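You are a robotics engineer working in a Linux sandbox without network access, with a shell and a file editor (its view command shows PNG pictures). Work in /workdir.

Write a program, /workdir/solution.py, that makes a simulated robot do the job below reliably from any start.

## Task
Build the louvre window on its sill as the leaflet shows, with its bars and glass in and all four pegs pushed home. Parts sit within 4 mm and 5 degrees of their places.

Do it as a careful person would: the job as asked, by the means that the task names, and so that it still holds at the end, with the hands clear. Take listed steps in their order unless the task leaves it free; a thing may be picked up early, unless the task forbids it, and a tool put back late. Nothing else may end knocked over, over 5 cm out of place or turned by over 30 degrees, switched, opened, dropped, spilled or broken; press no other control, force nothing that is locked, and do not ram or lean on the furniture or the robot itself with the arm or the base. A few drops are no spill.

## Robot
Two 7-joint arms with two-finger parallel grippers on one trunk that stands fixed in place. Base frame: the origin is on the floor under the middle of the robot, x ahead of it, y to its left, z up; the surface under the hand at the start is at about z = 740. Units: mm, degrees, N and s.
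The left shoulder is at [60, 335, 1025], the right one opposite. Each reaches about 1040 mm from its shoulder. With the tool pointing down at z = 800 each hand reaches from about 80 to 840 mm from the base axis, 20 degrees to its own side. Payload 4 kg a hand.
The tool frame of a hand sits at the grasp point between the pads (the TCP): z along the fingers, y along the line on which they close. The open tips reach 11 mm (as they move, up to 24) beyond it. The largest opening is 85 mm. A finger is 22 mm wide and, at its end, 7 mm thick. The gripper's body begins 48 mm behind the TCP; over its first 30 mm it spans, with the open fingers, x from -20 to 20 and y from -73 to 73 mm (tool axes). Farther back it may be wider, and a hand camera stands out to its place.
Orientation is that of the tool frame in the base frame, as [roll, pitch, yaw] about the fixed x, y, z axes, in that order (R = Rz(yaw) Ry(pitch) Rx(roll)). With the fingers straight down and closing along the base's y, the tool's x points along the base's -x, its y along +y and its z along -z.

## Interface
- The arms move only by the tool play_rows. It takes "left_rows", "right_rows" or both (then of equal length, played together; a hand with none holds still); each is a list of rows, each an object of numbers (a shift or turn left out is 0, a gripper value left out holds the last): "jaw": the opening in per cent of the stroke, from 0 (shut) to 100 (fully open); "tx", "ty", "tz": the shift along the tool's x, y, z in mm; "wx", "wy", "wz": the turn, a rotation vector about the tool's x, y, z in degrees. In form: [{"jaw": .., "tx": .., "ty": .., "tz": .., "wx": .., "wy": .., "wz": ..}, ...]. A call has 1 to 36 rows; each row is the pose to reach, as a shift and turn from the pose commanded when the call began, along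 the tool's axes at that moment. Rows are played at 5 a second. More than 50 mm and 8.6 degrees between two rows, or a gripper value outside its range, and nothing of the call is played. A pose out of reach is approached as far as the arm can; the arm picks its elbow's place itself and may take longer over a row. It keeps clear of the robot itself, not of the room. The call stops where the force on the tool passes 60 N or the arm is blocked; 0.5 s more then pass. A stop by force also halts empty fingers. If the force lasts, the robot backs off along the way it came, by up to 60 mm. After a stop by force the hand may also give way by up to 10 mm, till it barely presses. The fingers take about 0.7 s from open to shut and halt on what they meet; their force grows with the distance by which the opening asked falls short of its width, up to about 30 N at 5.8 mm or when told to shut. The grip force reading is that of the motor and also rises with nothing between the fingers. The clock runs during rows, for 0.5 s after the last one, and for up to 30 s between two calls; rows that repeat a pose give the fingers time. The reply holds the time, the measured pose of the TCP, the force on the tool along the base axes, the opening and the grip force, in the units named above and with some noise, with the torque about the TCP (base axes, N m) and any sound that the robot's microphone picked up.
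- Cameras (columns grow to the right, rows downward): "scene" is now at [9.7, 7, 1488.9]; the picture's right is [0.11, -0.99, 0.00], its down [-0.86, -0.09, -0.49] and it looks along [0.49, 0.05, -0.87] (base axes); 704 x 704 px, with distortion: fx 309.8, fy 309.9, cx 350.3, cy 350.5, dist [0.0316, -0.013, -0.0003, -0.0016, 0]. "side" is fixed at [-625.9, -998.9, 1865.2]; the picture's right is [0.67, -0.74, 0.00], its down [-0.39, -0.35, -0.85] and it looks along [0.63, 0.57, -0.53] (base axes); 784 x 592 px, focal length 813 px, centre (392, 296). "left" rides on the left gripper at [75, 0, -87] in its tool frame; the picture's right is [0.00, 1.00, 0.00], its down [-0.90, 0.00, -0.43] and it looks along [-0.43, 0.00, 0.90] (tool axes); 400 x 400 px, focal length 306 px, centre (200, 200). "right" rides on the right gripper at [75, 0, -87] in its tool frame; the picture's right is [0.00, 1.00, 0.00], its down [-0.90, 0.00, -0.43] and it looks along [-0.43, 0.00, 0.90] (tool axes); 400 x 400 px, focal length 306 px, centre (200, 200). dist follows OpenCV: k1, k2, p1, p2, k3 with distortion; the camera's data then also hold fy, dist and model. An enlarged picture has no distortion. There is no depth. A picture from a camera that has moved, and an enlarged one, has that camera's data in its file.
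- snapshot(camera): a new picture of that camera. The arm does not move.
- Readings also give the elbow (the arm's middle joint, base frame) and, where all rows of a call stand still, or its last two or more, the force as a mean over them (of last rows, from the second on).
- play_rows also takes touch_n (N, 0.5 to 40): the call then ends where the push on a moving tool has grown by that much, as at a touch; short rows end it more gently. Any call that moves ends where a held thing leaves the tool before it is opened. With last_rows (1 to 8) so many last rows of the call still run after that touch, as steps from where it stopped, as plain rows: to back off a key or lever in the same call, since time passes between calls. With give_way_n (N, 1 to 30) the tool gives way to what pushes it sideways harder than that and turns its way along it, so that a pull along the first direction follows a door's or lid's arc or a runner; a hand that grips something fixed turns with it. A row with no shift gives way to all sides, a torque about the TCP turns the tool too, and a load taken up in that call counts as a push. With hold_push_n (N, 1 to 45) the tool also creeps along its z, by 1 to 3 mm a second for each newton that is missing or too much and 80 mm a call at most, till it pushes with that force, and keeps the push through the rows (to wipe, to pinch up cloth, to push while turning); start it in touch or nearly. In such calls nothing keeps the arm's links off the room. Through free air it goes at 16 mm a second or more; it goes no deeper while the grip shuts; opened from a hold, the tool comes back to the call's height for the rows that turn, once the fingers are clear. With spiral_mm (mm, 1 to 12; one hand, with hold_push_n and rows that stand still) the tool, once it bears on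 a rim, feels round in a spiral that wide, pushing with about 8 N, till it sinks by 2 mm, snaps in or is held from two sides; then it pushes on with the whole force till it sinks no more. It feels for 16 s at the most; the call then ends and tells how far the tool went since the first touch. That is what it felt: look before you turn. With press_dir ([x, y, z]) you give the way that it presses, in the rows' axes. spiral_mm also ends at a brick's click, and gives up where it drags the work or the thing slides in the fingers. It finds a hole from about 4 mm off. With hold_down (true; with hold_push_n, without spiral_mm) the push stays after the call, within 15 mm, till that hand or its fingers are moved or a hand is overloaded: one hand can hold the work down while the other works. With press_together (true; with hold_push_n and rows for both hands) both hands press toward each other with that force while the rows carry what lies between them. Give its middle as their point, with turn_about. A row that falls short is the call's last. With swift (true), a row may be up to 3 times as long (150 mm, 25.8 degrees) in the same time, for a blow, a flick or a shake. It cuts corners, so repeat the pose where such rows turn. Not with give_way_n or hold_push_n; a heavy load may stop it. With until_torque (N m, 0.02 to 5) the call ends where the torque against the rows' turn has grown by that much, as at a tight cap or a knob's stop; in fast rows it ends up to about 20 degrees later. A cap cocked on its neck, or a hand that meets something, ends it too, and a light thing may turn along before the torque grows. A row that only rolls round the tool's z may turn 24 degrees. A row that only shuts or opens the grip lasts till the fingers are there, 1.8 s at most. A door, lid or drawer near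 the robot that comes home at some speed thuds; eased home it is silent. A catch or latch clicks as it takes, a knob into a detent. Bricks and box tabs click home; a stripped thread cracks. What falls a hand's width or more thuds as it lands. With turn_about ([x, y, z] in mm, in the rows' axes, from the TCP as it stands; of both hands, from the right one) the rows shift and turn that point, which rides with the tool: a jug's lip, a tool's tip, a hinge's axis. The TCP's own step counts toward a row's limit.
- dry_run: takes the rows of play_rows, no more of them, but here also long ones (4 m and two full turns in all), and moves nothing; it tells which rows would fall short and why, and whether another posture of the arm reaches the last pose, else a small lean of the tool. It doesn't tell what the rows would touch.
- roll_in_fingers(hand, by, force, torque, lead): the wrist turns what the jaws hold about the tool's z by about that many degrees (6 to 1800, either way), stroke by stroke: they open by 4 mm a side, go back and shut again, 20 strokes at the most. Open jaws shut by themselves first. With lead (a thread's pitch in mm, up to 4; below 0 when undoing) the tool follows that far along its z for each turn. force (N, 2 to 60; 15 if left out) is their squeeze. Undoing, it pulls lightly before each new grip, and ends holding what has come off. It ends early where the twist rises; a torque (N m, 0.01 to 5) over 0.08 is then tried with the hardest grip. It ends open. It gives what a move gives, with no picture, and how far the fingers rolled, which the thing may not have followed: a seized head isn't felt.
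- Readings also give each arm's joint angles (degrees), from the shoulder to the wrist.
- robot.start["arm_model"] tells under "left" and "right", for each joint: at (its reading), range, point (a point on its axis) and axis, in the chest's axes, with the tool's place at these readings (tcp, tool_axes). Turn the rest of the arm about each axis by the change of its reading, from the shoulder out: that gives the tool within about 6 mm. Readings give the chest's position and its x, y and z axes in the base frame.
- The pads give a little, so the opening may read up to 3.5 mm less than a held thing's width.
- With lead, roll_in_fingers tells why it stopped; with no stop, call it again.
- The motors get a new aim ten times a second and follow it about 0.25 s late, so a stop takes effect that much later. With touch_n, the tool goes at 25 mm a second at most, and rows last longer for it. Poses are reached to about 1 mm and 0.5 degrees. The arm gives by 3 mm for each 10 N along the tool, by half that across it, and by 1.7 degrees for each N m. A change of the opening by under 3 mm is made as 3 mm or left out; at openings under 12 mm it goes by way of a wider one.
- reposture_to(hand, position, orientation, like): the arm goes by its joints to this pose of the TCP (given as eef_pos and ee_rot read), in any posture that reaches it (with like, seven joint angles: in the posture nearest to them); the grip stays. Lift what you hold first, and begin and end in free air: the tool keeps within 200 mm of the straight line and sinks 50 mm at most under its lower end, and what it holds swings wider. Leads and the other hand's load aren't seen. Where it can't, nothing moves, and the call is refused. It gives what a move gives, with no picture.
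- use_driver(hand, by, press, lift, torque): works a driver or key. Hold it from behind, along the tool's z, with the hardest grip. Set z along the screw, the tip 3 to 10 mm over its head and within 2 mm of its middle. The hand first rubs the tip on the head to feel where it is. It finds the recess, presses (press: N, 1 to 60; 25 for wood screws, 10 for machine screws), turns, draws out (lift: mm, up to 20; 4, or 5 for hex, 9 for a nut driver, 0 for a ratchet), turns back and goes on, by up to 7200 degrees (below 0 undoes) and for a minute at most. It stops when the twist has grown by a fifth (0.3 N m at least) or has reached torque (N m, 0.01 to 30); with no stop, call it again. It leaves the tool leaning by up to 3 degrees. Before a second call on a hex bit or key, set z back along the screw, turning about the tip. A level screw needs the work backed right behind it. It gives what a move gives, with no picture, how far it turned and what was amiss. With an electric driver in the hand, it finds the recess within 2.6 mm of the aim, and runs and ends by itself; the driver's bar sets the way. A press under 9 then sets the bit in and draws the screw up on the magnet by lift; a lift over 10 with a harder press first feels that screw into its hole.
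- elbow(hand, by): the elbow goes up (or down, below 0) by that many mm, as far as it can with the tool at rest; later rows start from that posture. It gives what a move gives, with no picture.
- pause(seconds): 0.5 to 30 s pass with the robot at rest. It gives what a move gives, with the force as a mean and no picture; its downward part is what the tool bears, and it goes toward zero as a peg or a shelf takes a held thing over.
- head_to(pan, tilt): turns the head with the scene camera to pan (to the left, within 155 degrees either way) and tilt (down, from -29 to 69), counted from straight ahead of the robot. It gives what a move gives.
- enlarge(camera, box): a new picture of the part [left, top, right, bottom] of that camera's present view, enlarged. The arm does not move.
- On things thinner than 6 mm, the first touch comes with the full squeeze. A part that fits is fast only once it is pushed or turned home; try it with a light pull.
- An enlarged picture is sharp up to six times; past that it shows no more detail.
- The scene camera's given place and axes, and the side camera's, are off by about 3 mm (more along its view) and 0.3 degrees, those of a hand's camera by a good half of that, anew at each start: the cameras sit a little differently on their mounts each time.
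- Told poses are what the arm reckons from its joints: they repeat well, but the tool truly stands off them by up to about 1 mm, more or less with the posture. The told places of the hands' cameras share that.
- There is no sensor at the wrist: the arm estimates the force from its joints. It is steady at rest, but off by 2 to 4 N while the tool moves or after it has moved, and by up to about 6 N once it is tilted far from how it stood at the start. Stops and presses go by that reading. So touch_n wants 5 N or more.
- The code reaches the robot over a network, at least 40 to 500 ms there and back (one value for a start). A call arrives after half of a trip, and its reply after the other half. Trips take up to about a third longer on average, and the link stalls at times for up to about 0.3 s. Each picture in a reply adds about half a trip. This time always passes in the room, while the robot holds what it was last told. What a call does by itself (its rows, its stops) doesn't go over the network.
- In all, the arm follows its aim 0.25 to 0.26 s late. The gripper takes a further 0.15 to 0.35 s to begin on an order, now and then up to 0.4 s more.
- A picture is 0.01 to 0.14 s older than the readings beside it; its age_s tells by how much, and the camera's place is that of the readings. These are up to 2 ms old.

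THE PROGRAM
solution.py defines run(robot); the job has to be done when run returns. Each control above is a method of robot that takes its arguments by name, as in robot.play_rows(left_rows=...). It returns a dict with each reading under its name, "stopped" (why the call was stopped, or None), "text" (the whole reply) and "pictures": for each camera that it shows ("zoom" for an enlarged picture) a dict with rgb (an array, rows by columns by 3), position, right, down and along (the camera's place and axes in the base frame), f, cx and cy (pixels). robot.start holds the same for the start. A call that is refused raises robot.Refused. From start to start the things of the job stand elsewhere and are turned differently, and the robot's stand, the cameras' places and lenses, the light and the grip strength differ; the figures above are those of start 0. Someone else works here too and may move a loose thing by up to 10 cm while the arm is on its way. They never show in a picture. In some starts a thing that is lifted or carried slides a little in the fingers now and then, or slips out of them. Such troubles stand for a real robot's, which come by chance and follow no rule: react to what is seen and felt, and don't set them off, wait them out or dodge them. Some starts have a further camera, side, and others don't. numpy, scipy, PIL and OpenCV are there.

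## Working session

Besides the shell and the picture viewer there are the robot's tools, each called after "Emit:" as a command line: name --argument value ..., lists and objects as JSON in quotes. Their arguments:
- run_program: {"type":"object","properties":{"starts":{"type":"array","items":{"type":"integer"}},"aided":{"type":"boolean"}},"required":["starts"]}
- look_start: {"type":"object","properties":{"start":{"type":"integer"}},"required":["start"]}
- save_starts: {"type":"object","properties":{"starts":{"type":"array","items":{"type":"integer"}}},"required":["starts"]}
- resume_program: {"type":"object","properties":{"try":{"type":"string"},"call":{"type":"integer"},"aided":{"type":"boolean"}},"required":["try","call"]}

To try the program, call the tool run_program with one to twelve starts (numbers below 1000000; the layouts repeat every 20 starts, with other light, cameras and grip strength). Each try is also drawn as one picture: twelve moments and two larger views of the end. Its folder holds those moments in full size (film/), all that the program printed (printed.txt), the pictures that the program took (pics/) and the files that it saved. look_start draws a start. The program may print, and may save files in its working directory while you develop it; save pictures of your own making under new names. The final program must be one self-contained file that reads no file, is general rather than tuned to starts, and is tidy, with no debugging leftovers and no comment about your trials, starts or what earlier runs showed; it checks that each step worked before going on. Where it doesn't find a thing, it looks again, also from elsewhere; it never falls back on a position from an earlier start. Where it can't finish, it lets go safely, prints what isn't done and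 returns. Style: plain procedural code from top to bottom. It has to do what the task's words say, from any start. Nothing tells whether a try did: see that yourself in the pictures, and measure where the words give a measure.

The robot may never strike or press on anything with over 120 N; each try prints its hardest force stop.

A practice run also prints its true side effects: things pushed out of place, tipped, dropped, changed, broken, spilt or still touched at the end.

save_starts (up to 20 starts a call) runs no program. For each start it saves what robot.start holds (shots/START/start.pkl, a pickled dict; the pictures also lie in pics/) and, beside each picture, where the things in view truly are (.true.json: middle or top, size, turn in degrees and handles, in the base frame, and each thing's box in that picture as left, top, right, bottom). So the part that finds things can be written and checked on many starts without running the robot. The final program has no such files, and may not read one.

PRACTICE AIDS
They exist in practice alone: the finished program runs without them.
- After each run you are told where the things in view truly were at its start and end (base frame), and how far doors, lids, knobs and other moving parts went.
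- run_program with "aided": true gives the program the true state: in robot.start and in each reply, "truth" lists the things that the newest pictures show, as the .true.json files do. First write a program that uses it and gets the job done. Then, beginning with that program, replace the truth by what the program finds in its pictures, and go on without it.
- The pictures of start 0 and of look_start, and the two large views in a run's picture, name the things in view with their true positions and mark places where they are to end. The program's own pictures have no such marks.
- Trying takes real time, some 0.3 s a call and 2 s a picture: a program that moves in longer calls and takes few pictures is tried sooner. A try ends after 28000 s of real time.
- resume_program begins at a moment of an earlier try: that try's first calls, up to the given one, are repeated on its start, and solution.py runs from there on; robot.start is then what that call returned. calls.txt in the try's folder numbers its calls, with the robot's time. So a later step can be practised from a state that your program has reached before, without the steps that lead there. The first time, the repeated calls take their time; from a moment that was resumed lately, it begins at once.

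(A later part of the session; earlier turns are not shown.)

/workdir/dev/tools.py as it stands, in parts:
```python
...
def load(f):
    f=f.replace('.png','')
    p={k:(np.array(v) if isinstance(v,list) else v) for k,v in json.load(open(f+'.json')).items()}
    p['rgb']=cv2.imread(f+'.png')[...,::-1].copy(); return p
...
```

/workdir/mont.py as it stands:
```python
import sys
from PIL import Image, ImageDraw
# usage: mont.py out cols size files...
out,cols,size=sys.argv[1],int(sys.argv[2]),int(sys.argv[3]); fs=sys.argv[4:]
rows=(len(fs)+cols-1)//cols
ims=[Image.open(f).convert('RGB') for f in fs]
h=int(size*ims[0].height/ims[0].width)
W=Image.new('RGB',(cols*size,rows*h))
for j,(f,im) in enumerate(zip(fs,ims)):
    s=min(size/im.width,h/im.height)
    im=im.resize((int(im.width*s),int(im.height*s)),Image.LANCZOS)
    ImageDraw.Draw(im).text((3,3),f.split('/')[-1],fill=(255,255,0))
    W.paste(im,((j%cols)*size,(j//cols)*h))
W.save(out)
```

Emit:
run_program --starts '[20]'

```text
start 20: the program ran to its end; ended at 116 s after 66 calls; force stops 0; side effects: vent head is still touched; vent peg3 is still touched; picture: runs/004_start20/film.png
truly, at the start (base frame, mm): window sill middle [533.0, 62.0, 760.0], turned -93.0 degrees; left jamb middle [460.0, 317.0, 885.0], turned -95.0 degrees; right jamb middle [581.0, 319.0, 885.0], turned -95.0 degrees; burglar bar middle [413.0, -220.0, 875.0], turned -87.0 degrees; burglar bar middle [456.0, -213.0, 875.0], turned -87.0 degrees; burglar bar middle [497.0, -215.0, 875.0], turned -87.0 degrees; burglar bar middle [539.0, -208.0, 875.0], turned -87.0 degrees; burglar bar middle [581.0, -210.0, 875.0], turned -87.0 degrees; glass blade middle [579.0, 511.0, 788.0], turned 15.0 degrees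; glass blade middle [589.0, 476.0, 788.0], turned 15.0 degrees; glass blade middle [598.0, 441.0, 788.0], turned 15.0 degrees; head rail middle [393.0, 63.0, 756.0], turned -90.0 degrees; frame peg middle [627.0, -328.0, 763.0], turned -115.0 degrees; frame peg middle [613.0, -356.0, 763.0], turned -115.0 degrees; frame peg middle [600.0, -385.0, 763.0], turned -115.0 degrees; frame peg middle [586.0, -414.0, 763.0], turned -115.0 degrees
truly, at the end (base frame, mm): window sill middle [533.0, 62.0, 760.0], turned -93.0 degrees; left jamb middle [460.0, 317.0, 885.0], turned -95.0 degrees; right jamb middle [581.0, 319.0, 885.0], turned -95.0 degrees; burglar bar middle [418.0, -218.0, 875.0], turned -87.0 degrees; burglar bar middle [456.0, -212.0, 875.0], turned -87.0 degrees; burglar bar middle [497.0, -215.0, 875.0], turned -87.0 degrees; burglar bar middle [540.0, -207.0, 875.0], turned -87.0 degrees; burglar bar middle [581.0, -210.0, 875.0], turned -87.0 degrees; glass blade middle [579.0, 511.0, 788.0], turned 15.0 degrees; glass blade middle [589.0, 476.0, 788.0], turned 15.0 degrees; glass blade middle [598.0, 441.0, 788.0], turned 15.0 degrees; head rail middle [490.0, 63.0, 1195.0], turned -90.0 degrees; frame peg middle [627.0, -328.0, 763.0], turned -116.0 degrees; frame peg middle [613.0, -357.0, 763.0], turned -116.0 degrees; frame peg middle [600.0, -386.0, 763.0], turned -115.0 degrees; frame peg middle [552.0, -204.0, 1138.0], turned -20.0 degrees
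  4.1  0.6] [494.6, -371.8, 776.7] [-179.9, 30.1, 154.8] F [0.8, -2.7, -1.5] [0.22, 0.26, 0.06] 14.8 37.5 []
 rel [ 0.2  0.  59.8] [494.8, -371.8, 836.5] [-179.9, 30.1, 154.7] F [-2.0, -0.9, -1.6] [0.13, -0.2, 0.19] 14.8 37.6 []
left at [ 393.5   64.8 1116.4] err [0.5 1.8 0.4] 0.3 [-101.7, -50.9, -67.4, 73.9, 126.3, -117.4, -77.2] [-1.5, 0.6, -0.2] 85.0
left at [393.6  60.9 825.6] err [ 0.6 -2.1 -0.4] 0.2 [-98.8, -65.8, -93.1, 106.0, 112.6, -81.0, -67.7] [-0.9, 1.6, -0.9] 85.0
left at [392.2  63.7 766. ] err [-0.8  0.7  0. ] 0.4 [-99.9, -71.1, -98.4, 108.9, 105.6, -76.2, -64.1] [-0.2, 0.7, 0.2] 85.0
 rel [ 0.6 -0.2  0.6] [392.8, 63.5, 766.6] [-179.7, 0.0, -90.4] F [-3.0, 1.5, 2.6] [-0.15, -0.49, -0.02] 58.1 38.0 []
 rel [ 0.2 -0.1 99.6] [393.0, 63.4, 866.2] [-179.9, 0.0, -90.3] F [0.1, -0.4, -4.4] [0.09, -0.04, -0.02] 58.1 37.7 []
left at [ 430.    62.8 1149.7] err [ 0.  -0.2 -0.3] 0.4 [-109.2, -40.0, -89.2, 60.8, 136.1, -112.8, -90.1] [-1.8, -0.3, -4.3] 58.1
left at [ 479.9   62.2 1200.1] err [-0.1 -0.8  0.1] 0.1 [-56.1, -39.2, -68.2, 104.3, 157.2, -33.0, -105.0] [-0.3, 1.6, -6.1] 58.1
left at [ 480.1   63.4 1200.4] err [0.1 0.4 0.4] 0.1 [-56.4, -39.8, -67.5, 104.4, 155.3, -33.3, -103.2] [-0.8, 2.3, -6.1] 58.1
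time_s: 105.2
left_eef_pos: [480.1, 63.4, 1200.4]
left_ee_rot: [-120.0, 0.1, -90.0]
left_force: [-0.8, 2.3, -6.1]
left_wrist_torque: [-0.01, -0.22, -0.36]
left_width: 58.1
left_grip_force: 37.5
left_joint angles: [-56.4, -39.8, -67.5, 104.4, 155.3, -33.3, -103.2]
left_elbow: [-99.0, 107.0, 1343.8]
right_eef_pos: [495.0, -371.6, 836.3]
right_ee_rot: [-179.9, 30.1, 154.8]
right_force: [-1.2, -0.5, -3.4]
right_wrist_torque: [-0.08, -0.22, 0.11]
right_width: 14.8
right_grip_force: 38.1
right_joint angles: [-25.2, 33.9, -40.5, 132.4, 103.0, 36.9, 53.3]
right_elbow: [266.0, -434.9, 1376.0]
left joints allow a turn about the tool's z of: [290.0, 0.0]
chest position: [0.0, 0.2, 1024.6]
chest axes: [[1.0, 0.0, -0.0001], [0.0, 1.0, 0.0], [0.0001, 0.0, 1.0]]
head pan, tilt: [6.1, 53.4]
[ 480.         -130.00390827 1172.59705825]
right at [ 500.6 -402.2 1099.9] err [ 0.6 -2.2 -0.1] 0.4 [-84.2, 32.1, -106.0, 103.9, 45.5, 60.2, 149.0] [-0.2, -0.4, -1.0] 14.8
right hand would fall short: row 5, 6 (row 5: joint 3, 7 at its end (1 is at the shoulder); short by 15.0 mm and 9.0 degrees; another posture of the arm reaches the last pose)
right at [ 535.1 -238.7 1119.2] err [ -4.9 -18.7  -0.8] 8.7 [-27.3, 109.6, -175.2, 111.2, 90.0, 100.3, 175.3] [-1.7, -1.3, -0.8] 14.8
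```

```bash
cd /workdir; head -42 runs/004_start20/printed.txt | cut -c1-200; P=runs/004_start20/pics;  python3 mont.py /tmp/b.png 5 400 $(ls $P/*.png | sed -n '6,50p')
```

```text
left at [ 499.9  419.6 1199.7] err [-0.1 -0.4 -0.3] 0.2 [-17.8, 21.1, -10.8, 52.4, 3.8, 106.8, 158.8] [-1.3, 0.3, -0.7] 85.0
right at [ 419.  -419.8 1230.5] err [-1.   0.2  0.5] 0.3 [-58.6, 23.7, -80.0, 60.0, 25.4, 113.2, 140.1] [0.5, -1.7, -2.7] 85.0
right at [ 392.6 -218.6 1061.2] err [-0.4 -0.6 -0.8] 0.6 [-82.7, 13.4, -120.4, 113.4, 29.1, 58.5, 131.6] [-2.0, -2.7, -0.5] 29.6
right at [ 410.5 -218.2  990. ] err [ 0.5 -0.2  0. ] 0.3 [-80.4, -3.0, -99.5, 121.7, 6.7, 37.1, 156.0] [-0.4, -1.3, -1.4] 29.6
 rel [0.  0.2 0.2] [410.5, -218.0, 990.2] [179.8, 22.0, 179.7] F [-0.1, -1.7, -1.2] [0.19, 0.07, 0.04] 10.1 38.0 []
 rel [-0.4 -0.1 60.1] [410.1, -218.1, 1050.3] [179.7, 22.1, 179.6] F [-0.3, -2.3, -2.3] [0.26, 0.08, -0.04] 10.1 37.7 []
 rel [ 0.  -0.1 -0.1] [410.1, -218.2, 1050.2] [179.7, 22.1, 179.6] F [-0.3, -2.4, -2.3] [0.28, 0.07, -0.04] 10.1 37.6 []
 rel [0. 0. 0.] [410.1, -218.2, 1050.2] [179.7, 22.1, 179.6] F [-0.3, -2.3, -2.3] [0.29, 0.07, -0.02] 10.1 37.3 []
 rel [0.7 0.3 0.2] [410.8, -217.9, 1050.4] [179.8, 22.1, 179.7] F [0.4, -1.9, -3.2] [0.15, 0.18, -0.08] 10.1 38.4 []
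 rel [-0.1  0.1 -0.1] [410.7, -217.8, 1050.3] [179.8, 22.1, 179.6] F [0.5, -1.7, -3.1] [0.14, 0.18, -0.09] 10.1 37.5 []
 rel [0. 0. 0.] [410.7, -217.8, 1050.3] [179.7, 22.1, 179.6] F [0.4, -1.6, -3.1] [0.14, 0.18, -0.08] 10.1 37.5 []
 rel [-1.  -0.1  0.7] [409.7, -217.9, 1051.0] [179.7, 22.1, 179.7] F [-1.3, -1.9, -4.0] [0.2, -0.04, -0.06] 10.1 37.6 []
 rel [ 0.   0.  -0.1] [409.7, -217.9, 1050.9] [179.8, 22.1, 179.6] F [-1.3, -1.8, -4.0] [0.18, -0.07, -0.07] 10.1 38.7 []
right at [ 399.4  -99.4 1119.8] err [-0.6  0.6 -0.2] 0.4 [-75.1, -5.3, -111.4, 94.6, 8.5, 65.8, 140.6] [0.0, -1.4, -4.7] 10.1
left at [ 419.5  199.9 1149.4] err [-0.5 -0.1 -0.6] 0.3 [-69.8, 19.1, -109.8, 94.0, 21.7, 73.1, 169.3] [-2.0, 1.9, -0.6] 85.0
left at [ 400.6  -14.2 1097.6] err [ 0.6 -0.8  0.7] 0.3 [-39.3, 29.6, -102.4, 113.9, 47.8, 32.3, 155.5] [-1.0, 0.4, -0.7] 85.0
left at [362.8 -28.7 934.9] err [ 1.3 -0.6  0.6] 0.5 [32.1, 21.2, -6.9, 145.0, 25.2, -41.2, 175.1] [-2.3, 1.9, -1.6] 85.0
left at [ 416.   202.7 1149.3] err [-4.   2.7 -0.7] 0.5 [-38.8, -7.1, -46.0, 95.3, 166.7, -71.0, 24.1] [-1.8, 2.0, -1.2] 85.0
left at [ 500.3  418.1 1199.9] err [ 0.3 -1.9 -0.1] 0.2 [-160.9, -33.6, -99.8, 51.1, 142.3, -116.7, 10.2] [-0.8, 1.3, -0.2] 85.0
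 rel [-0.1  0.   0. ] [399.2, -100.1, 1119.8] [179.5, 21.9, 180.0] F [-0.5, 0.6, -3.7] [-0.25, -0.13, -0.13] 10.1 38.0 []
right at [ 410.4 -218.  1102.7] err [0.4 0.  0.7] 0.2 [-78.7, 14.1, -117.3, 105.2, 28.4, 65.5, 134.5] [-0.6, -1.2, -2.6] 10.1
right at [ 410.5 -217.8 1031.5] err [ 0.5  0.2 -0.5] 0.3 [-74.2, 9.2, -106.0, 116.0, 26.3, 49.9, 135.6] [-0.3, -2.6, -0.2] 10.1
 rel [ -0.7  -0.4 -41.2] [409.8, -218.2, 990.3] [-179.9, 22.0, -179.7] F [-1.3, 0.4, -2.8] [-0.11, -0.09, 0.01] 10.1 38.2 []
 rel [0.1 0.1 0. ] [409.9, -218.1, 990.3] [-179.9, 22.0, 179.8] F [-1.1, 0.4, -2.1] [-0.05, -0.06, -0.01] 30.0 0.1 []
 rel [ 0.2 -0.3 80.3] [410.1, -218.4, 1070.6] [180.0, 22.1, 179.7] F [-1.2, -1.2, -1.8] [0.19, -0.05, -0.04] 30.0 0.1 []
right at [ 551.2 -396.4 1075.8] err [ 1.5  0.7 -0.2] 0.3 [-53.3, 17.5, -67.9, 99.8, 41.9, 53.9, 125.7] [1.7, -1.1, -1.0] 30.0
right at [ 549.5 -397.4  825.8] err [-0.2 -0.3 -0.2] 0.3 [-26.5, 38.1, -36.3, 123.4, 101.0, 33.4, 63.3] [1.7, -0.9, -1.3] 30.0
right at [ 549.2 -396.7  776.8] err [-0.5  0.4  0.8] 0.3 [-25.2, 46.4, -35.5, 124.5, 114.4, 38.5, 50.6] [1.1, 0.4, -2.2] 30.0
 rel [ 0.4 -0.3 -0.7] [549.6, -397.0, 776.1] [-179.9, 30.1, 154.8] F [0.1, 0.4, -1.5] [-0.06, 0.12, -0.05] 14.8 38.1 []
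 rel [-9.3  4.2 -0.1] [540.3, -392.8, 776.0] [-179.9, 30.0, 154.8] F [-0.7, -1.7, -2.2] [0.19, -0.09, 0.15] 14.8 37.1 []
 rel [-9.5  4.3  0. ] [530.8, -388.5, 776.0] [-179.9, 30.1, 154.8] F [-1.2, -3.1, -1.8] [0.3, -0.08, 0.26] 14.8 38.2 []
 rel [-8.7  4.3 -0.1] [522.1, -384.2, 775.9] [-179.9, 30.1, 154.8] F [-0.6, -1.4, -1.3] [0.11, -0.07, 0.06] 14.8 37.6 []
 rel [-9.   3.9 -0.1] [513.1, -380.3, 775.8] [-179.9, 30.1, 154.8] F [-0.6, -1.7, -1.0] [0.04, -0.04, 0.01] 14.8 37.9 []
 rel [-8.9  4.4  0.3] [504.2, -375.9, 776.1] [-179.9, 30.1, 154.8] F [0.1, -1.1, -1.7] [0.01, 0.09, -0.09] 14.8 37.0 []
 rel [-9.6  4.1  0.6] [494.6, -371.8, 776.7] [-179.9, 30.1, 154.8] F [0.8, -2.7, -1.5] [0.22, 0.26, 0.06] 14.8 37.5 []
 rel [ 0.2  0.  59.8] [494.8, -371.8, 836.5] [-179.9, 30.1, 154.7] F [-2.0, -0.9, -1.6] [0.13, -0.2, 0.19] 14.8 37.6 []
left at [ 393.5   64.8 1116.4] err [0.5 1.8 0.4] 0.3 [-101.7, -50.9, -67.4, 73.9, 126.3, -117.4, -77.2] [-1.5, 0.6, -0.2] 85.0
left at [393.6  60.9 825.6] err [ 0.6 -2.1 -0.4] 0.2 [-98.8, -65.8, -93.1, 106.0, 112.6, -81.0, -67.7] [-0.9, 1.6, -0.9] 85.0
left at [392.2  63.7 766. ] err [-0.8  0.7  0. ] 0.4 [-99.9, -71.1, -98.4, 108.9, 105.6, -76.2, -64.1] [-0.2, 0.7, 0.2] 85.0
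 rel [ 0.6 -0.2  0.6] [392.8, 63.5, 766.6] [-179.7, 0.0, -90.4] F [-3.0, 1.5, 2.6] [-0.15, -0.49, -0.02] 58.1 38.0 []
 rel [ 0.2 -0.1 99.6] [393.0, 63.4, 866.2] [-179.9, 0.0, -90.3] F [0.1, -0.4, -4.4] [0.09, -0.04, -0.02] 58.1 37.7 []
left at [ 430.    62.8 1149.7] err [ 0.  -0.2 -0.3] 0.4 [-109.2, -40.0, -89.2, 60.8, 136.1, -112.8, -90.1] [-1.8, -0.3, -4.3] 58.1
```

View /tmp/b.png

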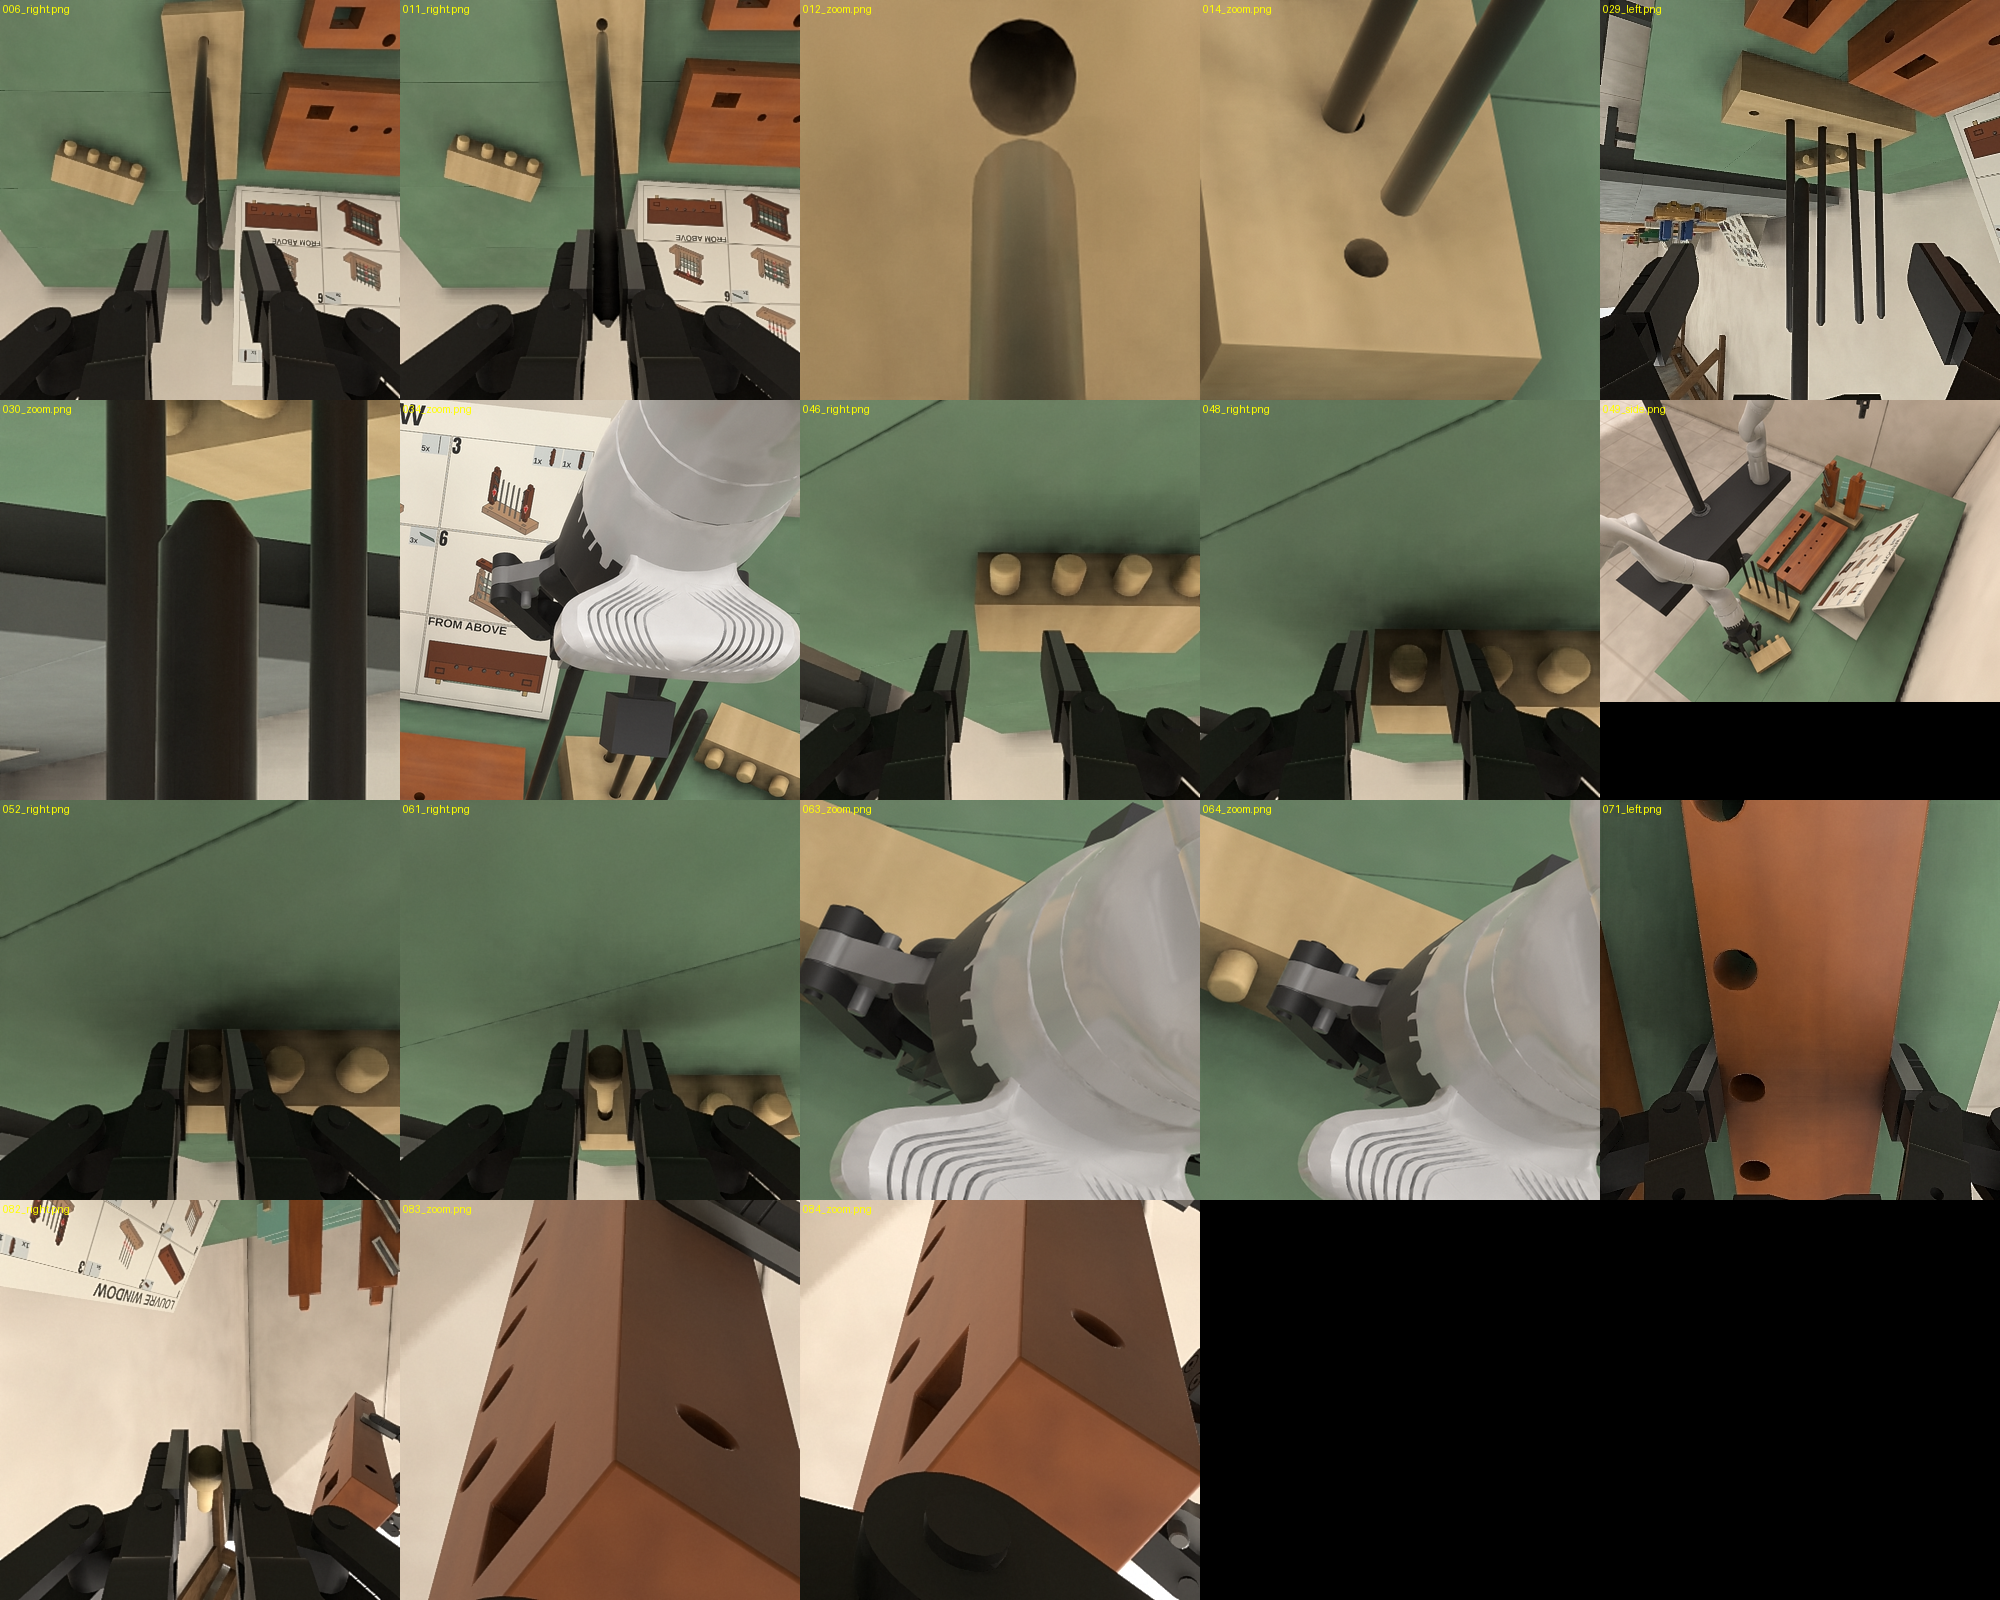

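```bash
cd /workdir; cat > dev/ik.py <<'EOF'
import numpy as np, pickle, json, glob
from scipy.spatial.transform import Rotation as Rot
from scipy.optimize import least_squares
AM=pickle.load(open('/workdir/shots/0/start.pkl','rb'))['arm_model']
def rot(axis,deg): return Rot.from_rotvec(np.array(axis,float)/np.linalg.norm(axis)*np.radians(deg)).as_matrix()
DOWN=np.diag([-1.,1,-1])
def tool(yaw=0,tilt=0,spin=0): return rot([0,0,1],yaw)@rot([0,1,0],-tilt)@rot([0,0,1],spin)@DOWN
def fk(h,q):
    m=AM[h];R=np.eye(3);t=np.zeros(3);P=[];A=[]
    for a,p,q0,qi in zip(m['axis'],m['point'],m['at'],q):
        p=np.array(p);P.append(R@p+t);A.append(R@a);Q=rot(a,qi-q0);t=t+R@(p-Q@p);R=R@Q
    return R@m['tcp']+t+[0,0,1024.8],R@np.array(m['tool_axes']).T,np.array(P)+[0,0,1024.8],np.array(A)
def ik(h,p,R,psi,q0):
    s=np.array([60,335 if h=='left' else -335,1025.]);w=np.array(p)-R[:,2]*309.5;d=np.linalg.norm(w-s)
    if d>732: return None,d
    a=(w-s)/d;up=np.array([0,0,1.])-a*a[2];up/=np.linalg.norm(up);out=np.cross(up,a)*(1 if h=='left' else -1)
    x=(421**2-314**2+d*d)/2/d;e=s+a*x+np.sqrt(421**2-x*x)*(np.cos(np.radians(psi))*up+np.sin(np.radians(psi))*out)
    def res(q):
        t,Q,P,_=fk(h,q);return np.r_[t-p,Rot.from_matrix(Q.T@R).as_rotvec()*300,(P[3]-e)*.1]
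    return least_squares(res,q0,method='lm').x,d
def show(name,h,p,R,q7=140):
    s=''
    for psi in(0,25,50,75):
        best=None
        for q5 in(20,90,-40):
            q,d=ik(h,np.array(p,float),R,psi,[-20,30,-40,90,q5,70,q7])
            if q is None: break
            if q[1]>0 and q[5]>0 and abs(q[4])<180: best=q;break
        if best is not None: s+=' |'+' '.join('%4d'%v for v in best[[1,3,4,5,6]])
        else: s+=' | -'
    print('%-26s d=%d'%(name,d),s)
if __name__=='__main__':
    print('psi 0,25,50,75: j2 j4 j5 j6 j7')
    for y in(0,-20):
        show('bar near %d'%y,'right',[372,-200,990],tool(y,22));show('bar far %d'%y,'right',[669,-200,1040],tool(y,22))
    for y in(0,15,30):
        show('hole left %d'%y,'right',[590,155,1030],tool(y,22));show('hole right %d'%y,'right',[515,-40,990],tool(y,22))
    for x in(360,610):
        for y in(-28,0,30): show('peg %d %d'%(x,y),'right',[x,-400,776],tool(y,30))
    for x in(400,520):
        show('sillpeg L %d'%x,'right',[x,200,778],tool(10,30));show('sillpeg R','right',[x,-100,778],tool(10,30))
        show('headpeg L %d'%x,'right',[x,200,1020],tool(10,30));show('headpeg R','right',[x,-100,1020],tool(10,30))
    for x in(384,654):
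        for y in(-6,11): show('jamb %d %d'%(x,y),'left',[x,320,1000],tool(y,22))
    show('jamb L','left',[500,200,1000],tool(-18,22));show('jamb R','left',[576,-100,1045],tool(10,22));show('jamb R','left',[520,-90,1045],tool(-18,22))
    for y in(-21,22):
        show('glass %d'%y,'left',[530,520,825],tool(y));show('glass flip %d'%y,'left',[640,500,825],tool(y+180),-20);show('glass hi','left',[600,500,1150],tool(y+180),-20)
    for sp,q7 in((90,50),(-90,-110)):
        show('blade lo %d'%sp,'left',[460,60,850],tool(0,30,sp),q7);show('blade hi %d'%sp,'left',[440,60,1050],tool(0,30,sp),q7)
        show('rail pick %d'%sp,'left',[340,60,766],tool(0,0,sp),q7);show('rail put %d'%sp,'left',[570,40,1060],tool(0,0,sp),q7)
EOF
python3 dev/ik.py
```

```text
psi 0,25,50,75: j2 j4 j5 j6 j7
bar near 0                 d=346  |   4  125   21   40  134 |  19  124   45   53  105 |  36  124   58   72   87 |  52  125   65   93   75
bar far 0                  d=593  |  28   73    5   56  163 |  34   72   33   62  144 |  44   71   57   74  132 |  57   71   77   89  125
bar near -20               d=367  | - |  19  120   46   62   81 |  36  120   58   81   65 |  53  121   64  102   52
bar far -20                d=609  |  31   69   14   62  137 |  36   68   40   69  121 |  46   67   62   82  110 |  58   67   82   97  105
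hole left 0                d=704  |  50   35   14   79  130 |  52   34   39   83  122 |  57   33   63   90  117 |  63   33   87   98  115
hole right 0               d=515  |  22   92   17   48  129 |  30   91   45   59  108 |  43   91   65   76   95 |  59   91   80   95   89
hole left 15               d=686  |  46   43   10   71  146 |  48   42   35   75  136 |  54   42   60   83  129 |  62   42   83   93  125
hole right 15              d=501  |  20   95   10   43  151 |  28   94   42   52  126 |  43   94   63   69  111 |  58   94   79   88  104
hole left 30               d=675  |  43   48    4   66  164 |  46   47   30   70  152 |  53   46   56   77  144 |  61   46   79   88  139
hole right 30              d=495  |  19   97    0   40  176 |  28   95   35   47  147 |  42   95   59   62  130 |  58   95   76   82  121
peg 360 -28                d=164  |  42  160  164   50  -16 |  47  159  139   61    6 |  60  158  123   78   21 |  76  158  111   98   30
peg 360 0                  d=160  | - |  48  159  169   51   37 |  60  159  144   61   61 |  76  159  127   77   77
peg 360 30                 d=219  | - | - |  58  147  129   26  122 |  76  147  110   48  140
peg 610 -28                d=413  |  43  113  103   13   50 |  48  112  101   36   62 |  62  111  106   58   69 |  78  111  113   80   77
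peg 610 0                  d=401  | - |  48  114  117   18   81 |  61  114  109   40   99 |  78  114  112   62  110
peg 610 30                 d=440  |  44  107  -74   24  298 |  50  106    4    8  229 |  62  106   76   25  165 |  78  106   91   47  161
sillpeg L 400              d=542  |  51   87   47   34   82 |  56   86   73   51   67 |  66   85   91   70   64 |  80   85  107   89   67
sillpeg R                  d=280  |  37  138  139   26    3 |  43  137  118   46   30 |  58  137  112   69   42 |  76  137  111   92   50
headpeg L 400              d=602  |  33   72   27   60  110 |  38   71   52   71   96 |  48   70   73   86   88 |  60   70   92  102   85
headpeg R                  d=384  | - |  19  117   54   54   99 |  36  117   68   75   85 |  53  118   76   97   77
sillpeg L 520              d=594  |  57   74   38   34  101 |  60   73   68   48   86 |  69   72   89   64   82 |  81   72  108   81   84
sillpeg R                  d=371  | - |  46  120  111   35   55 |  60  120  110   58   66 |  77  120  114   80   76
headpeg L 520              d=649  |  41   57   23   61  124 |  45   56   49   69  112 |  52   56   72   81  105 |  62   56   94   95  103
headpeg R                  d=455  |  12  105   18   35  144 |  23  104   51   48  116 |  39  103   70   67  103 |  56  103   83   89   97
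jamb 384 -6                d=334  | - |  20  126   31   44  152 |  35  126   50   59  127 |  50  126   60   79  111
jamb 384 11                d=337  | - |  20  126   40   50  121 |  35  126   55   68  101 |  51  126   62   88   87
jamb 654 -6                d=545  |  26   85   -4   46  188 |  32   84   28   50  163 |  45   83   55   63  146 |  59   83   74   80  137
jamb 654 11                d=548  |  26   84    6   47  162 |  32   83   37   54  139 |  45   83   61   68  125 |  59   83   79   86  118
jamb L                     d=432  |   9  109   -1   38  183 |  21  108   34   45  150 |  38  108   57   61  130 |  55  108   71   81  118
jamb R                     d=680  |  43   46   17   78  120 |  46   45   41   84  110 |  52   44   64   92  104 |  60   44   87  103  101
jamb R                     d=606  |  29   70   11   60  147 |  34   69   37   67  130 |  45   68   60   79  119 |  57   68   80   94  113
glass -21                  d=516  |  40   91   -1   48  224 |  45   90   30   53  198 |  57   90   54   66  181 |  72   89   72   84  171
glass flip -21             d=612  |  51   67   -1   61   38 |  55   66   26   64   21 |  63   66   50   74    7 |  74   65   72   87    0
glass hi                   d=712  |  40   28   -2  111   39 |  42   27   19  112   32 |  46   26   41  115   25 |  51   26   64  121   20
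glass 22                   d=516  |  40   91   -1   48  181 |  45   90   30   53  155 |  57   90   54   66  138 |  72   89   72   84  128
glass flip 22              d=612  |  51   67   -1   61   -4 |  55   66   26   64  -21 |  63   66   50   74  -35 |  74   65   72   87  -42
glass hi                   d=712  |  40   28   -2  111   -3 |  42   27   19  112  -10 |  46   26   41  115  -17 |  51   26   64  121  -22
blade lo 90                d=380  |  29  120   68   22  -20 |  37  119   84   45  -30 |  52  118   92   69  -31 |  70  118   99   93  -30
blade hi 90                d=460  |   8  104   29   50   24 |  20  102   52   64    4 |  37  102   67   83   -7 |  53  102   79  104  -14
rail pick 90               d=395  |  37  117   -2   25   48 |  43  116   45   34    3 |  57  115   67   54  -15 |  75  115   79   77  -23
rail put 90                d=682  |  40   44   -1   94   61 |  43   44   20   96   50 |  49   43   42  101   41 |  57   43   63  110   34
blade lo -90               d=380  |  29  120   68   22 -200 |  37  119   84   45 -210 |  52  118   92   69 -211 |  70  118   99   93 -210
blade hi -90               d=460  |   8  104   28   50 -155 |  20  102   52   64 -175 |  37  102   67   83 -187 |  53  102   79  104 -194
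rail pick -90              d=395  |  37  117   -2   25 -131 |  43  116   45   34 -176 |  57  116   67   54 -195 |  75  115   79   77 -203
rail put -90               d=682  |  40   44   -1   94 -118 |  43   44   20   96 -129 |  49   43   42  101 -138 |  57   43   63  109 -145
```

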